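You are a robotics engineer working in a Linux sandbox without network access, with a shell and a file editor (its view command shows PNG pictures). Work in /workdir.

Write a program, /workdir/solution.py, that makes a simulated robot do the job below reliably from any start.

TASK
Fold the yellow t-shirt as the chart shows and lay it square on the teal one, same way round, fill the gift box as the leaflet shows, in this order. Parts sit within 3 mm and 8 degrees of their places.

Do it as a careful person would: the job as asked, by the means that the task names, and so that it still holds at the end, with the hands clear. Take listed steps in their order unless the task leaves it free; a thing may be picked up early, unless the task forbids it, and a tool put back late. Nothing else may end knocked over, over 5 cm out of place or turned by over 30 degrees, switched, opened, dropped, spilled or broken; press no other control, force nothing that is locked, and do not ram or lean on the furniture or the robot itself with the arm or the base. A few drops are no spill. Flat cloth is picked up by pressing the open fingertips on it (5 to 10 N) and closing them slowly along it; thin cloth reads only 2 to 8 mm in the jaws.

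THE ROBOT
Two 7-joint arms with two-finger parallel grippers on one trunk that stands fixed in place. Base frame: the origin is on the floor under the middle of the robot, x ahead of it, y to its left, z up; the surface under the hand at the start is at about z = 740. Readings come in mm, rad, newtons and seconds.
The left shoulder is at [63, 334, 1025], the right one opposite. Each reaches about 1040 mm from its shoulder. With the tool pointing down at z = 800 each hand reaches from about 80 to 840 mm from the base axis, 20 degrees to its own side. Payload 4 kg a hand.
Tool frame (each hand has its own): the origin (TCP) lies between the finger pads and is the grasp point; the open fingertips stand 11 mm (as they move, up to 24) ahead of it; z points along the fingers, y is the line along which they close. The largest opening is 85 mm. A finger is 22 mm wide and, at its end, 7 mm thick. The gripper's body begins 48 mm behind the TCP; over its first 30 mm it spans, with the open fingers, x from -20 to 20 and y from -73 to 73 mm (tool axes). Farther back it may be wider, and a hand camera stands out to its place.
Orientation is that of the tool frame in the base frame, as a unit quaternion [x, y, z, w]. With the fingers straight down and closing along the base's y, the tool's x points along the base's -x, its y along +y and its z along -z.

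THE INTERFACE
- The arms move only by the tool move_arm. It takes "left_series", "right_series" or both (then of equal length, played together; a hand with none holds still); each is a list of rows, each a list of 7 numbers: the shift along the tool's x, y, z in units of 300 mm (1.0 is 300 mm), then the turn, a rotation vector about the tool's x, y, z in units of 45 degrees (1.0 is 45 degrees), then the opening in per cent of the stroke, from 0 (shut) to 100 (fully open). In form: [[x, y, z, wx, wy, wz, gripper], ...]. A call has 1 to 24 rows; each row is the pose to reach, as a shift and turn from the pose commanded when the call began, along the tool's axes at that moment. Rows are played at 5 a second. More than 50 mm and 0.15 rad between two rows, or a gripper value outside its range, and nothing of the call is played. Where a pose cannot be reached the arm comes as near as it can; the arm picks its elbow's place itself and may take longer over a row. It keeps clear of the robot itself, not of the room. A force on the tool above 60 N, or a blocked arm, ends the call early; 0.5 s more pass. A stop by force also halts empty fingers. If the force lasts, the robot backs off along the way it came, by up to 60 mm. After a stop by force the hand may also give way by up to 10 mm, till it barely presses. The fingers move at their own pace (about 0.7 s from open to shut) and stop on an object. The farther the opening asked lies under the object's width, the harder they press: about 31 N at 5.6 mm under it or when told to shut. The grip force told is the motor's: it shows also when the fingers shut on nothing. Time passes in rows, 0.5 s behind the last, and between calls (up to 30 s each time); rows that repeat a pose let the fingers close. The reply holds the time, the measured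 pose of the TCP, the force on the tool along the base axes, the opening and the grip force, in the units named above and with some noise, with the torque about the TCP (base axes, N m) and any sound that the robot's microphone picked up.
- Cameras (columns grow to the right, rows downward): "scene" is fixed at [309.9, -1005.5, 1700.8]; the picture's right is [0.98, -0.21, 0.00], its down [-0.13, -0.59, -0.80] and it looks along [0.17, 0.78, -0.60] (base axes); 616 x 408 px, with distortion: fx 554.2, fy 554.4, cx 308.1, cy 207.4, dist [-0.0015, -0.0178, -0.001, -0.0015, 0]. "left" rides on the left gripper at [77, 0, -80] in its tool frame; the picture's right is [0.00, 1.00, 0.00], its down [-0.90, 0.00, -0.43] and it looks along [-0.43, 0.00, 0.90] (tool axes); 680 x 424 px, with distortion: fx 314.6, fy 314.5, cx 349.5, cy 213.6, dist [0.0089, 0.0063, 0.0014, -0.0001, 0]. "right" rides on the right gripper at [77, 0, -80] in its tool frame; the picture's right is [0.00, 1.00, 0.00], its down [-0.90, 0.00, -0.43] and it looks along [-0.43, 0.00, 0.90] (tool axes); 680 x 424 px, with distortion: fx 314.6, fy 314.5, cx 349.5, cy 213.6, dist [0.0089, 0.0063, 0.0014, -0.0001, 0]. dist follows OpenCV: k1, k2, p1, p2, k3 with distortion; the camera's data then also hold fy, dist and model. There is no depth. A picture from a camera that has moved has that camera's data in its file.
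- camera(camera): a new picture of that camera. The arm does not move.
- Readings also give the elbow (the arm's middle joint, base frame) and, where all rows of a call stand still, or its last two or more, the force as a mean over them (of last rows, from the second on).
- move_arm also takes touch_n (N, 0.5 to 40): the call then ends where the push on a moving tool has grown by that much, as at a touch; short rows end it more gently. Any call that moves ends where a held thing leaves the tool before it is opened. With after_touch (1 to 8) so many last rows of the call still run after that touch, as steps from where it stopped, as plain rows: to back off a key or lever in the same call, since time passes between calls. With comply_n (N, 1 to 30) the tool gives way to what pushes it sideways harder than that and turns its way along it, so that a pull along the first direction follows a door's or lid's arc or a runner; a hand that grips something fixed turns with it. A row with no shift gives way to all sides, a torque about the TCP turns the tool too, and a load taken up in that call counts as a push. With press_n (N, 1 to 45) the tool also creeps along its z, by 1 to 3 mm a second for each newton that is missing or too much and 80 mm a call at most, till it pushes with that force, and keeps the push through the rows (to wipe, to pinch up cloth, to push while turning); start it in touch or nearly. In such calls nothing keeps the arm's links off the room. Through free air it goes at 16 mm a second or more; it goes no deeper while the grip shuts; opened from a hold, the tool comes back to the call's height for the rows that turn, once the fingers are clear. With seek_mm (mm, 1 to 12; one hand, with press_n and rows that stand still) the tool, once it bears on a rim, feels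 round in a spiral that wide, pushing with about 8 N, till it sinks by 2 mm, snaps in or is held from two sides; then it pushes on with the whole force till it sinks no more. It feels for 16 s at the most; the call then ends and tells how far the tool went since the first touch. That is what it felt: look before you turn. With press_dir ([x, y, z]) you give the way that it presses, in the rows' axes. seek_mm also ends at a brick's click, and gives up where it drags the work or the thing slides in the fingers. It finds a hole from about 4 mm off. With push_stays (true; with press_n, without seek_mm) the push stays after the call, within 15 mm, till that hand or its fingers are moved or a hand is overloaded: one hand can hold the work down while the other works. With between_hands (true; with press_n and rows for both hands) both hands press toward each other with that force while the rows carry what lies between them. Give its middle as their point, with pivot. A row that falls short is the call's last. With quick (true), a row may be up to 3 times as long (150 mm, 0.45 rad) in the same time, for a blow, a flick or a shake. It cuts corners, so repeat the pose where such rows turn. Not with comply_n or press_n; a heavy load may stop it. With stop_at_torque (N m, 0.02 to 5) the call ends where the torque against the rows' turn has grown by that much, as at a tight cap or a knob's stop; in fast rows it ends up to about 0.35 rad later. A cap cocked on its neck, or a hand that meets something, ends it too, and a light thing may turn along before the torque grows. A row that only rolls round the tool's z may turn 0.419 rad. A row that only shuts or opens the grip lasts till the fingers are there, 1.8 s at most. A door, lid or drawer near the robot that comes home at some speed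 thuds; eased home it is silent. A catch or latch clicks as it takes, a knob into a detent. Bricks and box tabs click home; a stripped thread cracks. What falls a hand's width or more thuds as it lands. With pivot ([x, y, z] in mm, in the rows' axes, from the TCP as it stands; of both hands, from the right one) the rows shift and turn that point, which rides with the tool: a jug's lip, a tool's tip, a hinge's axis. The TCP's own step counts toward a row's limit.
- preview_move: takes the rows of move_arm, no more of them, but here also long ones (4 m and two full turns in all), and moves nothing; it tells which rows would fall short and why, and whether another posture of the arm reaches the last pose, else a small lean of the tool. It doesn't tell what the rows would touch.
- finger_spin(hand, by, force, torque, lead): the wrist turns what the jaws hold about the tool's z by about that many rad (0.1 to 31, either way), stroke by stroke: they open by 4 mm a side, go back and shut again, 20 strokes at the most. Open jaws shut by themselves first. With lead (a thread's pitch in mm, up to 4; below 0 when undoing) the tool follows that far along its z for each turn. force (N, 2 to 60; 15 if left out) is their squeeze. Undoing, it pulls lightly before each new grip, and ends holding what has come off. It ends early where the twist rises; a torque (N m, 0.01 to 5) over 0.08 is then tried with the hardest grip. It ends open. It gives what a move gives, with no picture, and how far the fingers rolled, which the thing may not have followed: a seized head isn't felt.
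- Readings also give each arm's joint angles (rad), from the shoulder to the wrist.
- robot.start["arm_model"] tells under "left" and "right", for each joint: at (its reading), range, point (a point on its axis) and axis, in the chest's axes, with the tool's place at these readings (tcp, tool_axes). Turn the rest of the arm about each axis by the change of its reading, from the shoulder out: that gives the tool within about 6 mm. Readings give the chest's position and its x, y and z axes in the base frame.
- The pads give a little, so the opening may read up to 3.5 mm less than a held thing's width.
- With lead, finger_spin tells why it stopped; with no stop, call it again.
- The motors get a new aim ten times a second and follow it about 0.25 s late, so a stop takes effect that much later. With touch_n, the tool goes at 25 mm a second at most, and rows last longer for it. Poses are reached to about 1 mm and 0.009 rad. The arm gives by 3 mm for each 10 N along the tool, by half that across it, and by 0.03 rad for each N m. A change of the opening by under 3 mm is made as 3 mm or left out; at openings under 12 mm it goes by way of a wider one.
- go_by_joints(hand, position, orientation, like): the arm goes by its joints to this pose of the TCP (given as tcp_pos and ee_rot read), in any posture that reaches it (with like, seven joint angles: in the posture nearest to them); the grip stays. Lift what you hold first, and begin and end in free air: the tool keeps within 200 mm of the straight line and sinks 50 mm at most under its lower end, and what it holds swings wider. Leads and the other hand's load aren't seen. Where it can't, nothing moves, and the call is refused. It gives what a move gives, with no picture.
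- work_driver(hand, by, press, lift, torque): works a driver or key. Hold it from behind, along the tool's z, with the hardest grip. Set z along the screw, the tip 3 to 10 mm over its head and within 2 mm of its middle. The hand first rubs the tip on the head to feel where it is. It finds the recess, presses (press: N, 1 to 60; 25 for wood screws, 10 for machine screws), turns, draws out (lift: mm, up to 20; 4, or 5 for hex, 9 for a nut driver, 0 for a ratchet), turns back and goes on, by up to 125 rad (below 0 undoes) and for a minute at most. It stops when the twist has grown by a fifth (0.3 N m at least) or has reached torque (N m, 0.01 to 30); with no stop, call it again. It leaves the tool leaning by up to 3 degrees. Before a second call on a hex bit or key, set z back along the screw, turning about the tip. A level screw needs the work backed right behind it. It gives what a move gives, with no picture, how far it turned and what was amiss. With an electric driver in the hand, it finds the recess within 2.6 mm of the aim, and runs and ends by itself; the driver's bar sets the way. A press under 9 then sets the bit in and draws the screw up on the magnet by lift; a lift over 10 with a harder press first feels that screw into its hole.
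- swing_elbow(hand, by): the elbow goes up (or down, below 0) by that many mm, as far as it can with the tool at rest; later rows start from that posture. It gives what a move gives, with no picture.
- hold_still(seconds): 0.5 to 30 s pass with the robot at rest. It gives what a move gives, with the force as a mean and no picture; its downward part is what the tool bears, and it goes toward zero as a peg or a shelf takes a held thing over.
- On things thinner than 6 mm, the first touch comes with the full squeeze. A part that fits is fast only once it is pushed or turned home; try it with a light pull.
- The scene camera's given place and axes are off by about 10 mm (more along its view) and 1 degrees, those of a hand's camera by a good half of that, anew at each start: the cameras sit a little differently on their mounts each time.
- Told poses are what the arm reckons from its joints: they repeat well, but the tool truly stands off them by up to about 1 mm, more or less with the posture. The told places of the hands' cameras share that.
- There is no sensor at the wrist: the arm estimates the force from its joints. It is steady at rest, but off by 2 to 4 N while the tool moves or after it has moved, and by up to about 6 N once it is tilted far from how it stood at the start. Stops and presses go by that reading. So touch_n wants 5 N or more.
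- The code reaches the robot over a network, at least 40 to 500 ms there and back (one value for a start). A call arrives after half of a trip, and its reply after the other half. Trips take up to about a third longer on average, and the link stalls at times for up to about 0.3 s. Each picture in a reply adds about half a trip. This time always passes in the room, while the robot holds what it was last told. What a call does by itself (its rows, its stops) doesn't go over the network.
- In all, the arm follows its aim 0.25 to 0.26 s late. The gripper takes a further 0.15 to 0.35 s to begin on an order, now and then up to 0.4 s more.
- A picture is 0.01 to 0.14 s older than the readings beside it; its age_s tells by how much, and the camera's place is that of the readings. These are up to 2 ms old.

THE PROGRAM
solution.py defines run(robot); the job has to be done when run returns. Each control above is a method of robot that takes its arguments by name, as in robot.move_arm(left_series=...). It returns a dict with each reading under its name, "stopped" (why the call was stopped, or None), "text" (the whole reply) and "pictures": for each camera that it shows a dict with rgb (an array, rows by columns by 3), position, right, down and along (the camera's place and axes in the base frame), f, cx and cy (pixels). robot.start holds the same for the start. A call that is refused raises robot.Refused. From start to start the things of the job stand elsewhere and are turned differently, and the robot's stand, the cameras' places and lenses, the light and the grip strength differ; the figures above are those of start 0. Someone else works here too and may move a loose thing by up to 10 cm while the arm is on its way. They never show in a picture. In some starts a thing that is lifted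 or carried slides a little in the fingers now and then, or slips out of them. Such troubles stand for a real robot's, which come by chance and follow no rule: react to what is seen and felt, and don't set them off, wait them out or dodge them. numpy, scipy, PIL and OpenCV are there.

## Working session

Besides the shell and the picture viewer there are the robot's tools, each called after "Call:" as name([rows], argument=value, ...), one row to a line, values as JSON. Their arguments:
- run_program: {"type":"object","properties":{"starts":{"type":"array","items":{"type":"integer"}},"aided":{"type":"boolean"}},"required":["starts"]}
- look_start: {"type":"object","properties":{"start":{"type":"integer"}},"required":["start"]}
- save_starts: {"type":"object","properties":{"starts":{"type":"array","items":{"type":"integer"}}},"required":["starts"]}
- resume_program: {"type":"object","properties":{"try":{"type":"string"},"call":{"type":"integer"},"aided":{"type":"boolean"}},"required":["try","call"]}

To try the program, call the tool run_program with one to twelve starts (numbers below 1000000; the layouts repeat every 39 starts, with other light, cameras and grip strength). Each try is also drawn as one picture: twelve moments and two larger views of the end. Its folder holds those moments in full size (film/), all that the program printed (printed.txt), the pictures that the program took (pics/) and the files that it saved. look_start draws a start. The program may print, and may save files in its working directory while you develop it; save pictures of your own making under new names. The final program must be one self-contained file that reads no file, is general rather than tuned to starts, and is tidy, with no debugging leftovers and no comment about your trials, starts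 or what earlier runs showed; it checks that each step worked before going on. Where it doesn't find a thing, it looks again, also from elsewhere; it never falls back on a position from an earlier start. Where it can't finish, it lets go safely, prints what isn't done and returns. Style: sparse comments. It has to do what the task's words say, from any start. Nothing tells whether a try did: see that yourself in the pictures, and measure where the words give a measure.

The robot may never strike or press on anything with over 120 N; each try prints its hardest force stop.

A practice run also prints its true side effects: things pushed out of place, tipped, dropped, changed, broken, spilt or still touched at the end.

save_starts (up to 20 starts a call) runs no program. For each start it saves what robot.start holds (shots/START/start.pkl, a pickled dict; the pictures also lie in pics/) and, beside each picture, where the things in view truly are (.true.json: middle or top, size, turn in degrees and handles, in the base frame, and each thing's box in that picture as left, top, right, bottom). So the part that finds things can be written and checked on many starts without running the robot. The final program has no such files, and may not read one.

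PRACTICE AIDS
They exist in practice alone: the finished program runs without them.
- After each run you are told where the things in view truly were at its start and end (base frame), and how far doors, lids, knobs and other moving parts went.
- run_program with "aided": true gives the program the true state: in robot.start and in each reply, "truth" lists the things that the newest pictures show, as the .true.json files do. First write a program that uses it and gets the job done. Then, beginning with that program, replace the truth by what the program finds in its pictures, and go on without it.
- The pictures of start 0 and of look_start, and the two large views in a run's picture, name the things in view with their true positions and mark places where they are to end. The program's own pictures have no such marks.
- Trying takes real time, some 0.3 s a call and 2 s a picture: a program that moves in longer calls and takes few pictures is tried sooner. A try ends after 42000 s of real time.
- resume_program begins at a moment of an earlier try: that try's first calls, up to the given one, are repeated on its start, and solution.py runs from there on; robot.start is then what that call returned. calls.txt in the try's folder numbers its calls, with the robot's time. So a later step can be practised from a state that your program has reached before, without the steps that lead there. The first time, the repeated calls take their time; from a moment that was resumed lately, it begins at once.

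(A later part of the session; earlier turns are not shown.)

```bash
cd /workdir; cat fin/4_arms.py fin/5_bench.py
```

```text
# The arms

class Arms:
    """Moves the hands in the base frame. A goal is a position, an orientation and an opening; None keeps each."""

    def __init__(self, robot):
        self.robot, self.state = robot, robot.start
        self.pose = {hand: self.measured(hand) for hand in HANDS}
        self.opening = dict.fromkeys(HANDS, 100)
        self.optics = dict.fromkeys(HANDS, ())

    def measured(self, hand):
        return Pose(np.array(self.state[hand + "_tcp_pos"], float), Rot.from_quat(self.state[hand + "_ee_rot"]))

    def width(self, hand):
        return float(self.state[hand + "_gripper_width"])

    def picture(self, hand):
        return self.robot.camera(camera=hand)["pictures"][hand]

    def look(self, hand):
        return View(self.picture(hand), *self.optics[hand])

    def series(self, paths):
        def row(start, p, rot, opening):
            back = start.rot.inv()
            return np.r_[back.apply(p - start.p) / 300, (back * rot).as_rotvec() / (math.pi / 4), opening].tolist()

        return {hand + "_series": [row(self.pose[hand], *goal) for goal in path] for hand, path in paths.items()}

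    def possible(self, paths):
        return "every row is in reach" in self.robot.preview_move(**self.series(paths))["text"]

    def play(self, paths, **options):
        """Plays a list of goals for each hand. True if a touch that was asked for ended them."""
        for first in range(0, len(next(iter(paths.values()))), 24):
            piece = {hand: path[first:first + 24] for hand, path in paths.items()}
            self.state = self.robot.move_arm(**self.series(piece), **options)
            trouble = self.state["stopped"] or ("out of reach" in self.state["text"] and "a pose was out of reach")
            for hand, path in piece.items():
                self.pose[hand] = self.measured(hand) if trouble or "press_n" in options else Pose(*path[-1][:2])
                self.opening[hand] = path[-1][2]
            if trouble and not options:
                raise Fault(trouble)
            if trouble:
                return True
        return False

    def go(self, goals, step=45, wait=0, **options):
        ends, n = {}, 1
        for hand, goal in goals.items():
            now = (*self.pose[hand], self.opening[hand])
            ends[hand] = [old if new is None else new for old, new in itertools.zip_longest(now, goal)]
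            way = Rot.concatenate([now[1]] + [rot for _, rot in between(hand, now, ends[hand], 8)])
            turn = 8 * (way[:-1].inv() * way[1:]).magnitude().max()
            n = max(n, math.ceil(np.linalg.norm(ends[hand][0] - now[0]) / step), math.ceil(turn / 0.14))
        return self.play({hand: [(*pose, end[2]) for pose in between(hand, self.pose[hand], end, n)] + [end] * wait
                          for hand, end in ends.items()}, **options)

    def move(self, hand, p=None, rot=None, opening=None, **options):
        return self.go({hand: (p, rot, opening)}, **options)

    def shift(self, hands, by, opening=None, **options):
        return self.go({hand: (self.pose[hand].p + by, None, opening) for hand in hands}, **options)

    def grip(self, hands, opening):
        self.play({hand: [(*self.pose[hand], opening)] for hand in hands})

    def rise(self, z):
        """Brings the hands that are lower straight up to z."""
        goals = {hand: eased(hand, at(p, z), rot) for hand, (p, rot) in self.pose.items() if p[2] < z - 1}
        if goals:
            self.go(goals)

    def home(self, hand, p, rot):
        """Goes to the pose by the joints, into the posture with the elbow up."""
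        upper, elbow, wrist = planar_joints(hand, p, math.degrees(np.linalg.norm(posture(hand, p, rot)[1])))
        like = [-SIDE[hand] * math.radians(outward(hand, p)), upper, 0, elbow, 0, wrist, 0]
        try:
            self.state = self.robot.go_by_joints(hand=hand, position=p.tolist(), orientation=rot.as_quat().tolist(), like=like)
        except self.robot.Refused:
            self.move(hand, p, rot)
        self.pose[hand] = self.measured(hand) if self.state["stopped"] else Pose(p, rot)

    def travel(self, goals):
        """Goes through free air, and sets right an arm whose elbow has wandered."""
        try:
            self.go(goals, wait=1)
            astray = [hand for hand in goals if abs(self.state[hand + "_joint angles"][2]) > 0.55]
        except Fault:
            astray = goals
        for hand in astray:
            self.home(hand, *goals[hand][:2])

    def unload(self):
        """Sets down whatever the hands still hold, right under them, and brings them up."""
        for hand in HANDS:
            if self.width(hand) > 0.3 and self.state[hand + "_grasp_force"] > 3:
                p, rot = self.pose[hand]
                self.move(hand, at(p, TABLE + 45), easy(hand, at(p, TABLE + 45), posture(hand, p, rot)[0]), step=5, touch_n=7)
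                self.grip([hand], min(self.width(hand) / 0.85 + 25, 100))
        self.rise(TABLE + 175)


# The table

GRID = np.stack(np.meshgrid(np.arange(150, 950, 5.0), np.arange(-800, 850, 5.0), TABLE, indexing="ij"), -1)[:, :, 0]
LOOKOUTS = ((560, 0), (520, -130), (560, 150), (460, 0), (420, -270))
NEAR, TRAVEL = TABLE + 140, TABLE + 175


def park(hand):
    return vec(380, 540 * SIDE[hand], 1040), down(20 * SIDE[hand])


def radius(hand, p):
    return np.linalg.norm((p - shoulder(hand))[..., :2], axis=-1)


class Bench:
    """What has been seen of the table: its edges, the box, the loose parts and the room between them."""

    def __init__(self, arms):
        self.arms, self.box, self.parts, self.middle, self.gripped = arms, None, {}, 0.0, None
        pictures, start = {hand: [arms.robot.start["pictures"][hand]] for hand in HANDS}, dict(arms.pose)
        for x, go in ((500, arms.home), (560, arms.move)):
            for hand, goal in self.lookouts(x, 0).items():
                go(hand, *goal[:2])
                pictures[hand].append(arms.picture(hand))
        for hand, taken in pictures.items():
            arms.optics[hand] = mount_error(taken, start[hand]), colour_cast(View(taken[-1]))
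        self.survey([])

    def lookouts(self, x, aside):
        return {hand: (*gaze(vec(x, k * max(k * y, 70), 1380), vec(640, y, TABLE)), 100)
                for hand, k in SIDE.items() for y in [self.middle + aside + 165 * k]}

    def support(self, p):
        """The height on which a loose part would rest at p, or None where none can be."""
        s, t = self.box.local(p)
        if abs(s) < BOX_SIZE[0] / 2 and abs(t) < BOX_SIZE[1] / 2:
            return FOAM if t < -35 else TEAL_TOP + 12
        return TABLE if p[0] > self.front and s < 200 and t > -700 and p[1] < self.end else None

    def survey(self, wanted, first=0):
        """Looks from above, and again from elsewhere till the box and the wanted parts are found."""
        self.arms.rise(TRAVEL)
        self.parts, box = {}, None
        for x, aside in np.roll(LOOKOUTS, -first, 0):
            self.arms.travel(self.lookouts(x, aside))
            views = [self.arms.look(hand) for hand in HANDS]
            if not box:
                box = next(filter(None, map(find_box, views[::-1])), None)
                if not box:
                    continue
                self.box = box
                self.map(views)
            for part in wanted:
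                pose, quality = max((find_part(view, part, self.support) for view in views), key=lambda found: found[1])
                if quality > 0.42:
                    self.parts.setdefault(part.name, pose)
            if len(self.parts) == len(wanted):
                break
        if not box:
            raise Fault("the box was not found")
        self.middle = box.origin[1] + 50

    def map(self, views):
        bare = np.max([view.sample(view.table() * view.clear(), GRID) for view in views], 0) > 0.5
        shirt = np.max([view.sample(view.colour(*YELLOW), GRID) for view in views], 0) > 0.5
        bare = morph(bare, cv2.MORPH_OPEN, 5)
        bare &= blobs(bare | morph(shirt, cv2.MORPH_DILATE, 7), 0)[0]
        self.front = np.percentile(GRID[bare.argmax(0)[bare.any(0)], 0, 0], 15)
        self.end = np.percentile(GRID[0, -1 - bare[:, ::-1].argmax(1)[bare.any(1)], 1], 70)
        self.room = 5 * cv2.distanceTransform(np.pad(bare, 1).astype(np.uint8), cv2.DIST_L2, 5)[1:-1, 1:-1]
        wall = self.box.origin[1] + BOX_SIZE[1] / 2
        self.line = max(min(250, self.end - 250), np.clip(340, wall + 195, wall + 212))

    def watch(self, view):
        """Measures the box anew if this view shows it elsewhere."""
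        box, poses = find_box(view), dict(self.arms.pose)
        if box and np.linalg.norm(box.origin - self.box.origin) > 18:
            self.survey([])
            self.arms.travel(poses)

    def from_walls(self, points):
        beyond = np.abs(self.box.local(points)) - np.divide(BOX_SIZE, 2)
        return np.linalg.norm(np.maximum(beyond, 0), axis=-1) - np.minimum(beyond.max(-1), 0)

    def clearance(self, points, part):
        """How far the points are from the box's walls and from the parts other than this one."""
        things = [pose.p + pose.rot.apply(np.vstack(other.solids) * (scale, 1, scale)) for other in PARTS for scale in (1, 0.6, 0.2)
                  for name, pose in self.parts.items() if name == other.name != part.name]
        return np.min([self.from_walls(points)] + [cKDTree(thing[:, :2]).query(points[..., :2])[0] for thing in things], 0)

    def free_spot(self, hand, part, needed, limit=np.inf):
        """A place with this much room, right of the limit if may be, that this hand and the right one reach."""
        other_arm = radius(HANDS[hand == "left"], GRID) - 240
        room = np.min([self.room + max(needed - 110, 0), self.clearance(GRID, part), other_arm], 0)
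        cost = 6 * np.maximum(needed - room, 0) + 2 * np.maximum(GRID[..., 1] - limit, 0) + 0.1 * np.abs(radius("right", GRID) - 450)
        cost += 4 * np.maximum(-460 - self.box.local(GRID)[..., 1], 0)
        cost += 1e4 * ((np.abs(radius(hand, GRID) - 480) > 200) | (np.abs(radius("right", GRID) - 480) > 200) | (np.minimum(room, self.room) < 40))
        if cost.min() >= 1e4:
            raise Fault("there is no free place for the " + part.name)
        return GRID.reshape(-1, 3)[cost.argmin()]


# Handling the parts

def grip_height(part, lean):
    """The TCP's height over the foot of a part that it holds. The fingertips come forward as the jaws close."""
    ahead = 24 - 13 * (part.size[1] / 85) ** 2.7
    return part.hold + ahead * math.cos(math.radians(lean)) + 11 * math.sin(math.radians(lean))


def least_lean(hand, p, yaw):
    return next((lean for lean in range(0, 40, 3) if all(reaches(hand, at(p, z), down(yaw, lean)) for z in (TABLE + 45, NEAR))), 0)


def grip_yaw(bench, hand, part, pose):
    out = outward(hand, pose.p)
    if not (standing(pose) and part.round):
        return out + wrap(bearing(pose.rot.apply(vec(1, 0, 0) if standing(pose) or squat(part) else UP)) - out, 180)

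    def freedom(yaw):
        fingers = pose.p + np.outer([-35, -15, 15, 35] + np.repeat([-0.5, 0.5], 2) * part.size[1], heading(yaw + 90))
        return min(bench.clearance(fingers, part).min(), 35) - 0.02 * abs(yaw - out)

    return max(out + np.arange(-90, 91, 15), key=freedom)


def finger_room(bench, hand, part):
    """The part's width between the jaws, and the room for a finger on its tighter side."""
    pose = bench.parts[part.name]
    across = heading(grip_yaw(bench, hand, part, pose) + 90)
    width = part.size[0] if part.round else np.abs(pose.rot.inv().apply(across)) @ part.size
    return width, bench.clearance(pose.p + np.outer((-0.5, 0.5), width * across), part).min()


def hover(arms, hand, p, rot, z, opening=None):
    """Goes over p at the height z, or as high as the arm reaches there."""
    z = next((h for h in np.arange(z, TABLE + 105, -5) if reaches(hand, at(p, h), rot)), z)
    arms.move(hand, at(p, z), rot, opening, wait=1)


def lower(arms, hand, p, step, force=7):
    """True if the hand met something on its way to p."""
    return arms.move(hand, p, step=step, touch_n=force)


def inspect(bench, hand, part, lean=0):
    """Looks at the part from straight above. Returns its pose and the lean in which the hand reaches it."""
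    arms, pose = bench.arms, bench.parts[part.name]
    for _ in range(4):
        yaw, expected = grip_yaw(bench, hand, part, pose), pose.p
        lean = max(lean, least_lean(hand, expected, yaw))
        hover(arms, hand, expected, down(yaw, lean), NEAR + (bench.support(expected) or TABLE) - TABLE, 100)
        pose, quality = find_part(arms.look(hand), part, lambda p: bench.support(p) if np.linalg.norm(p - expected) < 170 else None)
        if quality < 0.5:
            break
        bench.parts[part.name] = pose
        if np.linalg.norm(pose.p - expected) < 12:
            return pose, lean
    raise Fault("the %s is not where it was seen" % part.name)


def holding(arms, hand, width):
    return -4 < arms.width(hand) - width < 3 and arms.state[hand + "_grasp_force"] > 2


def clamp(arms, hand, part, width):
    """Shuts the jaws on the part gently, and a little tighter if they hardly press."""
    arms.grip([hand], (width - part.squeeze) / 0.85)
    if arms.state[hand + "_grasp_force"] < 5:
        arms.grip([hand], (width + 4) / 0.85)
        arms.grip([hand], (width - part.squeeze - 1) / 0.85)


def grasp(bench, hand, part, p, rot):
    """Comes down to p with the jaws round the part, shuts them and lifts. False if the part is not in them."""
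    arms, (width, room) = bench.arms, finger_room(bench, hand, part)
    opening = (width + 2 * np.clip(room - 18, 4, 12)) / 0.85
    arms.move(hand, p + UP * (part.size[2] - part.hold + 22), rot, opening)
    lower(arms, hand, p, 5)
    if arms.pose[hand].p[2] < p[2] + 6:
        clamp(arms, hand, part, width)
    if holding(arms, hand, width):
        bench.gripped = arms.look(hand)
    else:
        arms.grip([hand], opening)
    hover(arms, hand, arms.pose[hand].p, rot, TRAVEL)
    return holding(arms, hand, width)


def let_go(arms, hand, part, by):
    arms.grip([hand], (arms.width(hand) + by) / 0.85)
    p, rot = arms.pose[hand]
    arms.move(hand, p - rot.apply(UP) * (part.size[2] - part.hold + 12), step=15)
    hover(arms, hand, arms.pose[hand].p, rot, NEAR)


def put(arms, hand, part, p, rot):
    """Carries the part over p, lowers the TCP to p and lets go."""
    hover(arms, hand, p, rot, TRAVEL)
    arms.move(hand, p + 22 * UP, step=30)
    lower(arms, hand, p + 0.3 * UP, 3)
    let_go(arms, hand, part, 18)


def stand_up(bench, hand, part):
    """Lays a fallen part in a free place, crosswise to the arm, and tips it upright there."""
    arms, pose = bench.arms, bench.parts[part.name]
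    if height(part, pose.rot) > part.size[0] + 1:  # its label shows only from the side
        hover(arms, hand, pose.p, down(grip_yaw(bench, hand, part, Pose(pose.p, turned(90) * pose.rot))), NEAR)
        pose = label_up(arms.look(hand), part, pose)
    foot = bearing(-pose.rot.apply(UP))
    level = max(height(part, pose.rot) / 2 + 12, 27)
    yaw, spot = grip_yaw(bench, hand, part, pose), bench.free_spot(hand, part, 170)
    if not grasp(bench, hand, part, pose.p + UP * (level - height(part, pose.rot) / 2), down(yaw)):
        return
    across = outward(hand, spot) - 90 * SIDE[hand]
    put(arms, hand, part, at(spot, TABLE + level), down(outward(hand, spot) + wrap(across + yaw - foot - outward(hand, spot))))
    bench.parts[part.name] = Pose(at(spot, pose.p[2]), turned(across - foot) * pose.rot)
    pose = inspect(bench, hand, part)[0]
    if standing(pose):
        return
    foot = across + wrap(bearing(pose.rot.apply(UP)) - across, 180)
    above = min(part.hold + 20, part.size[2] + 2)
    p = at(pose.p + heading(foot) * (part.size[2] / 2 - above), max(pose.p[2] + 10, TABLE + 25))
    hover(arms, hand, p, down(foot, 55), NEAR)
    if grasp(bench, hand, part, p, down(foot, 55)):
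        put(arms, hand, part, at(pose.p, TABLE + above), down(foot, -35))
        bench.parts[part.name] = Pose(at(pose.p, TABLE + part.size[2] / 2), turned(foot))


def lay_flat(bench, hand, part):
    """Takes a part that stands on its narrow side to a free place, and sets it down there leaning past its balance."""
    pose, spot = bench.parts[part.name], bench.free_spot(hand, part, 170)
    out = outward(hand, spot)
    if grasp(bench, hand, part, pose.p + 24 * UP, down(grip_yaw(bench, hand, part, pose))):
        put(bench.arms, hand, part, spot + 42 * UP, down(out, 48, out - 90 * SIDE[hand]))
        bench.parts[part.name] = Pose(spot + UP * part.size[2] / 2, turned(out))


def drag(bench, hand, part, lean):
    """Draws a low part by its top toward its freer side."""
    arms, pose = bench.arms, bench.parts[part.name]
    yaw, top = grip_yaw(bench, hand, part, pose), pose.p + UP * height(part, pose.rot) / 2

    def room(way):
        return bench.clearance(pose.p + np.outer((20, 45, 70), way), part).min() if bench.support(pose.p + 90 * way) else -1

    arms.move(hand, *tips(top + 15 * UP, down(yaw, lean)), 0, wait=3)
    lower(arms, hand, arms.pose[hand].p - 19 * UP, 3)
    arms.shift([hand], 40 * max(heading(yaw + 90), heading(yaw - 90), key=room), step=5, press_n=7)
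    hover(arms, hand, *arms.pose[hand], NEAR)


def take(bench, hand, part, lean=0):
    """Grips the part upright and lifts it. Returns the lean of the grip."""
    bench.arms.travel({other: park(other) for other in HANDS if other != hand})
    for needed in (20, 20, 0, 35, 0, 35, 0):
        pose, lean = inspect(bench, hand, part, lean)
        p = pose.p + UP * (grip_height(part, lean) - part.size[2] / 2)
        if pose.p[2] < TABLE + 27 and finger_room(bench, hand, part)[1] < needed:
            drag(bench, hand, part, lean)
        elif not standing(pose):
            (lay_flat if squat(part) else stand_up)(bench, hand, part)
        elif grasp(bench, hand, part, p, down(grip_yaw(bench, hand, part, pose), lean)):
            return lean
    raise Fault("the %s could not be gripped" % part.name)


def set_aside(bench, hand, part, lean):
    spot = bench.free_spot(hand, part, 55 + max(part.size[:2]) / 2, bench.line - 330)
    put(bench.arms, hand, part, spot + grip_height(part, lean) * UP, down((outward(hand, spot) + outward("right", spot)) / 2, lean))


def clear_table(bench):
    """Moves the loose parts out of the room that the shirt needs."""
    faults = 0
    for _ in range(14):
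        bench.survey(PARTS, faults)
        edges = {part.name: bench.parts[part.name].p[1] + max(part.size[:2]) / 2 for part in PARTS if part.name in bench.parts}
        part = max(PARTS, key=lambda part: edges.get(part.name, -np.inf))
        if edges.get(part.name, -np.inf) < bench.line - 285:
            return
        hand = "right" if radius("right", bench.parts[part.name].p) < 680 else "left"
        try:
            set_aside(bench, hand, part, take(bench, hand, part))
        except Fault as fault:
            faults += 1
            print("While clearing the table:", fault)
            bench.arms.unload()
            if faults == 3:
                break
    raise Fault("the table could not be cleared")


def sight_box(bench, part, empty, lean):
    """Measures the box from beside the pocket and from over it, with the part in the right hand. True if it was seen."""
    arms, fits = bench.arms, []
    for aside, z in (((-50, -70), TRAVEL), ((0, 0), RIM + 40 + grip_height(part, lean))):
        p = bench.box.point(*np.add(part.pocket, aside), 0)
        hover(arms, "right", p, down(bench.box.yaw + part.yaw, lean), TRAVEL)
        hover(arms, "right", p, down(bench.box.yaw + part.yaw, lean), z)
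        fits.append(fit_box(arms.look("right"), bench.box, empty))
        best, agreeing = max(fits, key=lambda fit: fit[1])
        if agreeing > 55:
            alike = [box.origin for box, count in fits if count > 55 and np.linalg.norm(box.origin - best.origin) < 2.5]
            bench.box = Frame(np.mean(alike, 0), best.yaw)
    return agreeing > 55


def sink(arms, hand, home):
    """Lowers a part to its home, pushing harder if it catches on the rim. True if it went all the way."""
    lower(arms, hand, home, 2.5)
    caught = arms.pose[hand].p[2]
    return caught < home[2] + 7.5 or any(not lower(arms, hand, at(home, caught - 15), 2.5, 11) or arms.pose[hand].p[2] < caught - 8.5
                                         for _ in range(2))


def seat(bench, part, lean, wary):
    """Lets the part down into its pocket, allowing for how it has slid. True if it is in and, if wary, has not shifted on the way."""
    arms, hand, yaw, width = bench.arms, "right", bench.box.yaw + part.yaw, part.size[1]
    view, edge = arms.look(hand), arms.pose[hand].p + (part.size[2] - grip_height(part, lean)) * UP + part.size[0] / 2 * heading(yaw)
    ahead, up = slide(bench.gripped, view, part, bench.parts[part.name]) if part.colour else (0, 0)
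    for offset in (0, -1.8, 1.8):
        home = bench.box.point(*part.pocket, FLOOR + 0.5 + grip_height(part, lean) - up) + (offset - ahead) * heading(yaw)
        arms.move(hand, home + 34 * UP, down(yaw, lean), step=15, wait=1)
        sunk = sink(arms, hand, home)
        if not holding(arms, hand, width):
            arms.grip([hand], (width + 8) / 0.85)
            lower(arms, hand, home, 2.5)
            clamp(arms, hand, part, width)
            sunk = arms.pose[hand].p[2] < home[2] + 7
        if not holding(arms, hand, width) or wary and not steady(view, arms.look(hand), part, edge):
            return False
        if sunk:
            return True
        arms.move(hand, home + 34 * UP, step=15)
    return False


def insert(bench, part, empty, wary):
    arms, hand = bench.arms, "right"
    if part.name not in bench.parts:
        raise Fault("the %s was not found" % part.name)
    if radius(hand, bench.parts[part.name].p) > 700:
        set_aside(bench, "left", part, take(bench, "left", part))
        return False
    lean = take(bench, hand, part, least_lean(hand, bench.box.point(*part.pocket, 0), bench.box.yaw + part.yaw))
    if not (sight_box(bench, part, empty, lean) and seat(bench, part, lean, wary)):
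        hover(arms, hand, *arms.pose[hand], TRAVEL)
        if holding(arms, hand, part.size[1]):
            set_aside(bench, hand, part, lean)
        raise Fault("the %s did not go into its pocket" % part.name)
    let_go(arms, hand, part, 8)
    return seated(arms.look(hand), bench.box, part)


def fill_box(bench, remaining):
    """Puts the parts in their pockets in the leaflet's order, and takes them off the list as they go in."""
    for part in list(remaining):
        for attempt in range(6):
            try:
                bench.survey(remaining, attempt)
                if insert(bench, part, remaining, wary=attempt < 3):
                    remaining.remove(part)
                    break
            except Fault as fault:
                print("While filling the box:", fault)
                bench.arms.unload()
        else:
            return
```

```bash
cd /workdir; rm -f view/a.png; python3 tools/pic.py 067_start4043 3 0.9 39-73; ls runs/067_start4043 runs/067_start4043/film; cat fin/3_things.py
```

```text
runs/067_start4043:
calls.txt
film
film.png
optics.pkl
pics
printed.txt
solution.py

runs/067_start4043/film:
00_0s.png
01_49s.png
02_88s.png
03_128s.png
04_183s.png
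05_251s.png
06_387s.png
07_535s.png
08_699s.png
09_819s.png
10_961s.png
11_1067s.png


# The box and its parts

def block(x, y, z, radius=0.0):
    corners = np.array(list(itertools.product((-1, 1), repeat=3)), float)
    if not radius:
        return corners * vec(x, y, z) / 2
    ball = np.array([unit(v) for v in itertools.product((0, 1), repeat=3) if any(v)]) * radius
    return (corners[:, None] * (vec(x, y, z) / 2 - radius + ball)).reshape(-1, 3)


def drum(diameter, low, high):
    return np.array([heading(a) * diameter / 2 + z * UP for z in (low, high) for a in range(0, 360, 15)])


# In a part's own frame the jaws close along y. pocket and yaw are in the box's frame; hold is the fingertips' height.
Part = namedtuple("Part", "name colour size solids label round pocket yaw hold squeeze")
PARTS = (
    Part("glasses case", (122, 14), (125, 50, 38), [block(124, 49, 38, 13)], [], False, (57.7, -106.6), 0, 22, 6),
    Part("strap tin", None, (40, 40, 34), [drum(40, 14, 17)], [], True, (-39.9, -80.8), 0, 21.5, 6),
    Part("mist bottle", (59, 22), (28, 28, 86), [drum(27.5, -43, -13), drum(27.5, 11, 17), drum(19, 17, 43)],
         [drum(27.5, -13, 11)], True, (-39.9, -137.5), 0, 40, 5),
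    Part("wipes box", (214, 15), (24, 42, 60), [block(24, 42, 60)], [], False, (-97.6, -131.5), 0, 36, 2.2),
    Part("sun stick", (-46, 19), (22, 22, 62), [drum(22, -31, -2), drum(22, 23, 31)], [drum(22, -2, 23)], True, (-97.6, -75.9), 90, 38, 5),
)
BOX_SIZE, FLOOR, FOAM, RIM, TEAL_TOP = (262, 332), TABLE + 4, TABLE + 23.2, TABLE + 28, TABLE + 25


def standing(pose):
    return pose.rot.apply(UP)[2] > 0.9


def squat(part):
    return part.size[0] > 2 * part.size[2]


def height(part, rot):
    return abs(rot.apply(part.size)[2])


def part_mask(view, part):
    return view.colour(*part.colour) if part.colour else view.metal()


def silhouette(view, part, pose):
    """The part's colour as it would cover the picture: a window of the picture and the cover in it."""
    solids = [(pose.p + pose.rot.apply(solid), shade) for group, shade in ((part.solids, 255), (part.label, 0)) for solid in group]
    solids.sort(key=lambda entry: -np.linalg.norm(entry[0].mean(0) - view.eye))
    hulls = [cv2.convexHull(view.project(solid).astype(np.float32))[:, 0] for solid, _ in solids]
    size = np.array(view.grey.shape[::-1])
    low = np.clip(np.vstack(hulls).min(0) - 8, 0, size - 1).astype(int)
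    high = np.clip(np.vstack(hulls).max(0) + 9, low + 1, size).astype(int)
    cover = np.zeros((high - low)[::-1], np.uint8)
    for hull, (_, shade) in zip(hulls, solids):
        inset = hull - 0.6 * np.sign(hull - hull.mean(0))
        cv2.fillConvexPoly(cover, np.rint((inset - low) * 16).astype(np.int32), shade, cv2.LINE_AA, 4)
    return np.s_[low[1]:high[1], low[0]:high[0]], cover / np.float32(255)


def match(view, mask, part, pose):
    """How well the part in this pose explains the mask, from 0 to 1."""
    window, cover = silhouette(view, part, pose)
    shared = float(np.sum(cover * mask[window]))
    return shared / (cover.sum() + mask[window].sum() - shared + 1e-6)


def fit_part(view, mask, part, place, start, steps):
    """The pose place(x) in which the part covers the mask best, and how well."""
    def misfit(x):
        window, cover = silhouette(view, part, place(x))
        return -float(np.sum(cover * (mask[window] - 0.3)))

    simplex = np.vstack([start, start + np.diag(steps)])
    pose = place(minimize(misfit, start, method="Nelder-Mead", options={"initial_simplex": simplex, "xatol": 0.05, "fatol": 0.5}).x)
    return pose, match(view, mask, part, pose)


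def guises(view, part):
    """The ways in which the part can rest, upright first, each with the shape that shows of it and the mask that shows it."""
    mask, lying = part_mask(view, part), Rot.from_euler("y", 90, degrees=True)
    yield Rot.identity(), part, mask
    if not part.round:
        yield Rot.from_euler("x", 90, degrees=True), part, mask
    if not part.colour and view.eye[2] > TABLE + 400:
        yield lying, part._replace(solids=[drum(37, -17, 17)]), view.neutral()
    elif not part.colour:
        yield lying, part._replace(solids=[drum(37, -8, 8)]), mask
    elif not squat(part):
        yield lying, part, mask


def label_up(view, part, pose):
    """The lying part's pose with its upper end where the label shows. Of the tin only the bare half has been fitted."""
    label, off = (view.rgb.min(2), 0) if part.colour else (view.neutral() * view.warmth(), 9)
    face, across, axis = pose.rot.as_matrix().T
    middle = pose.p + face * np.sign(face @ (view.eye - pose.p)) * part.size[0] / 2
    band = np.multiply.outer(np.linspace(3, 11, 9) + off, axis)[:, None] + np.multiply.outer(np.linspace(-7, 7, 15), across)
    upper, lower = (np.percentile(view.sample(label, middle + k * band), 85) for k in (1, -1))
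    rot = turned(180) * pose.rot if lower > 1.1 * upper and not part.label else pose.rot
    return Pose(pose.p + rot.apply(off * UP), rot)


def printed(view, blob):
    """Whether a grey patch is the shirt's dark print rather than the tin."""
    cloth = (morph(blob, cv2.MORPH_DILATE, 21) > 0) & (view.colour(*YELLOW) > 0.5)
    return cloth.sum() > 50 and np.median(view.grey[blob]) < 0.65 * np.median(view.grey[cloth])


def candidates(view, mask, shape, rest, support):
    """For each patch of the mask that is about the right size, the poses in which the shape fits it and how well."""
    joined = morph(mask > 0.5, cv2.MORPH_CLOSE, 2 * int((5500 if shape.label else 600) / (view.eye[2] - TABLE)) + 3)
    for blob in blobs(joined, 25):
        pixel = np.argwhere(blob).mean(0)[::-1]
        floor = support(view.on_plane(pixel, TABLE + shape.size[2] / 2)[0])
        if floor is None or not shape.colour and printed(view, blob):
            continue
        z = floor + height(shape, rest) / 2
        middle = view.on_plane(pixel, z)[0, :2]

        def place(x):
            return Pose(at(x, z), turned(x[2]) * rest if len(x) > 2 else rest)

        if 0.3 < blob.sum() / (silhouette(view, shape, place(middle))[1].sum() + 1) < 4:
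            yaws = range(0, 360 if shape.label else 180, 60)
            for start in [middle] if shape.round and standing(place(middle)) else [np.r_[middle, yaw] for yaw in yaws]:
                yield fit_part(view, mask, shape, place, start, (4, 4, 20)[:len(start)])


def find_part(view, part, support):
    """The part's pose and the quality of the match. support gives the height of what is under a place, or None."""
    found = [(pose, quality * (1 if standing(pose) else 0.93)) for rest, shape, mask in guises(view, part)
             for pose, quality in candidates(view, mask * view.clear(), shape, rest, support)]
    pose, quality = max(found, key=lambda entry: entry[1], default=(None, 0))
    return label_up(view, part, pose) if pose and not standing(pose) else pose, quality


def slide(gripped, view, part, pose):
    """How far ahead and up the part has slid in the fingers, from the view in which it was gripped in this pose to a later one."""
    ways = np.array([np.cross(UP, gripped.axes[0]), UP])

    def place(x):
        return Pose(pose.p + x @ ways, pose.rot)

    then, now = (fit_part(gripped, part_mask(seen, part), part, place, np.zeros(2), (3, 3))[0].p for seen in (gripped, view))
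    # A change of light mimics a slide along the line of sight, so a plumb slide is assumed where one fits.
    seen, sight = ways @ (now - then), ways @ (gripped.eye - pose.p)
    plumb = seen - sight * seen[0] / sight[0]
    return (seen if 2.5 < abs(seen[0]) < 15 else plumb) * (2 < abs(plumb[1]) < 15)


def steady(before, after, part, edge):
    """Whether the held part's top shows alike in two views. The tin mirrors the lamps, so it is told by the detail round an edge."""
    if not part.colour:
        u, v = np.rint(before.project(edge)).astype(int)
        patch, field = (view.detail()[v - 21 - r:v + 18 + r, u - 30 - r:u + 30 + r] for view, r in ((before, 0), (after, 4)))
        return cv2.matchTemplate(field, patch, cv2.TM_CCOEFF_NORMED).max() > 0.5
    u, v = np.rint(before.K[:2, 2]).astype(int)
    masks = [part_mask(view, part)[v + 50:, u - 45:u + 45] for view in (before, after)]
    return np.minimum(*masks).sum() > (0.5 if squat(part) else 0.7) * np.maximum(*masks).sum()


def seated(view, box, part):
    """Whether the part shows down in its pocket rather than on the foam."""
    def matching(foot):
        middle = foot + part.size[2] / 2
        shape = part._replace(solids=[np.maximum(solid, (-np.inf, -np.inf, FOAM - middle)) for solid in part.solids])
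        return match(view, part_mask(view, part), shape, Pose(box.point(*part.pocket, middle), turned(box.yaw)))

    return matching(FLOOR) > max(matching(FOAM), 0.35)


def rim(middle, size, z, round_, brighter):
    """Points round a rim in the box's frame, each with a second one along the rim and a third on its brighter side."""
    x, y = np.array(size[:2]) / 2 + 0.55
    if round_:
        spots = [(heading(a) * x, a) for a in range(0, 360, 12)]
    else:
        spots = [(heading(a) * out + heading(a + 90) * u, a)
                 for a, out, half in ((0, x, y), (90, y, x), (180, x, y), (270, y, x)) for u in np.arange(4 - half, half - 3, 5)]
    return np.array([(p, p + heading(a + 90), p + brighter * heading(a)) for p, a in spots]) + at(middle, z)


def find_box(view):
    """The box's frame, in which red walls show all round and white foam on the right, or None."""
    red, white = morph(view.colour(*RED) > 0.5, cv2.MORPH_CLOSE, 3), view.neutral()
    near_red = morph(red, cv2.MORPH_DILATE, 3).astype(np.float32)
    walls = rim((0, 0), np.subtract(BOX_SIZE, 6), RIM, False, 1)[:, 0].T
    foam = rim((0, -106.6), (235, 92), FOAM, False, 1)[:, 0].T

    def likeness(box):
        return view.sample(near_red, box.point(*walls)[None]).mean() + view.sample(white, box.point(*foam)[None]).mean()

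    boxes = []
    for blob in blobs(red, 300)[:4]:
        middle, size, angle = cv2.minAreaRect(view.on_plane(np.argwhere(blob)[:, ::-1], RIM)[:, :2].astype(np.float32))
        for quarter, corner in itertools.product(range(4), itertools.product((0, 1, -1), repeat=2)):
            yaw = wrap(angle + 90 * quarter)
            boxes.append(Frame(Frame(middle, yaw).point(*(np.roll(size, quarter) - BOX_SIZE) * corner / 2, 0), yaw))
    box = max(boxes, key=likeness, default=None)
    return box if box and likeness(box) > 1.1 else None


def fit_box(view, box, empty):
    """The box's frame from the edges of the foam and its empty pockets, and how many of their points agree with it."""
    rims = [rim(part.pocket, part.size, FOAM - 2, part.round, 1) for part in empty] + [rim((0, -106.6), (251.5, 108.4), FOAM, False, -1)]
    rims = np.concatenate(rims)
    rims = rims[view.sample(view.clear(), box.point(*rims[:, 0].T)[None])[0] > 0.9].transpose(1, 0, 2)
    if rims.shape[1] < 30:
        return box, 0
    pivot = rims[0].mean(0) * (1, 1, 0)
    image = cv2.GaussianBlur(np.log(view.grey + 10), (0, 0), 0.7)

    def frame(x):
        yaw = box.yaw + x[2]
        return Frame(box.point(*pivot) + at(x, 0) - turned(yaw).apply(pivot), yaw)

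    def seen(x, k=0):
        return view.project(frame(x).point(*rims[k].T))

    x = np.zeros(3)
    across = edge_normals(seen(x), seen(x, 1), seen(x, 2))
    gy, gx = np.gradient(cv2.GaussianBlur(image, (0, 0), 1.3))

    def contrast(x):
        u, v = np.rint(seen(x)).astype(int).clip(0, np.array(image.shape[::-1]) - 1).T
        return np.minimum(gx[v, u] * across[:, 0] + gy[v, u] * across[:, 1], 0.04).sum()

    x = max((vec(dx, dy, 0) for dx in np.arange(-9, 9.1, 1.5) for dy in np.arange(-9, 9.1, 1.5)), key=contrast)
    for reach in (4, 2.5, 2):
        hits, rise = edge_near(image, seen(x), across, reach)

        def misses(x):
            return np.sum((seen(x) - hits) * across, 1) * (rise > 0.025)

        x = least_squares(lambda x: np.r_[misses(x), 0.3 * x[2]], x, loss="cauchy", f_scale=0.7).x
    return frame(x), int(np.sum((rise > 0.025) & (np.abs(misses(x)) < 0.8)))
```

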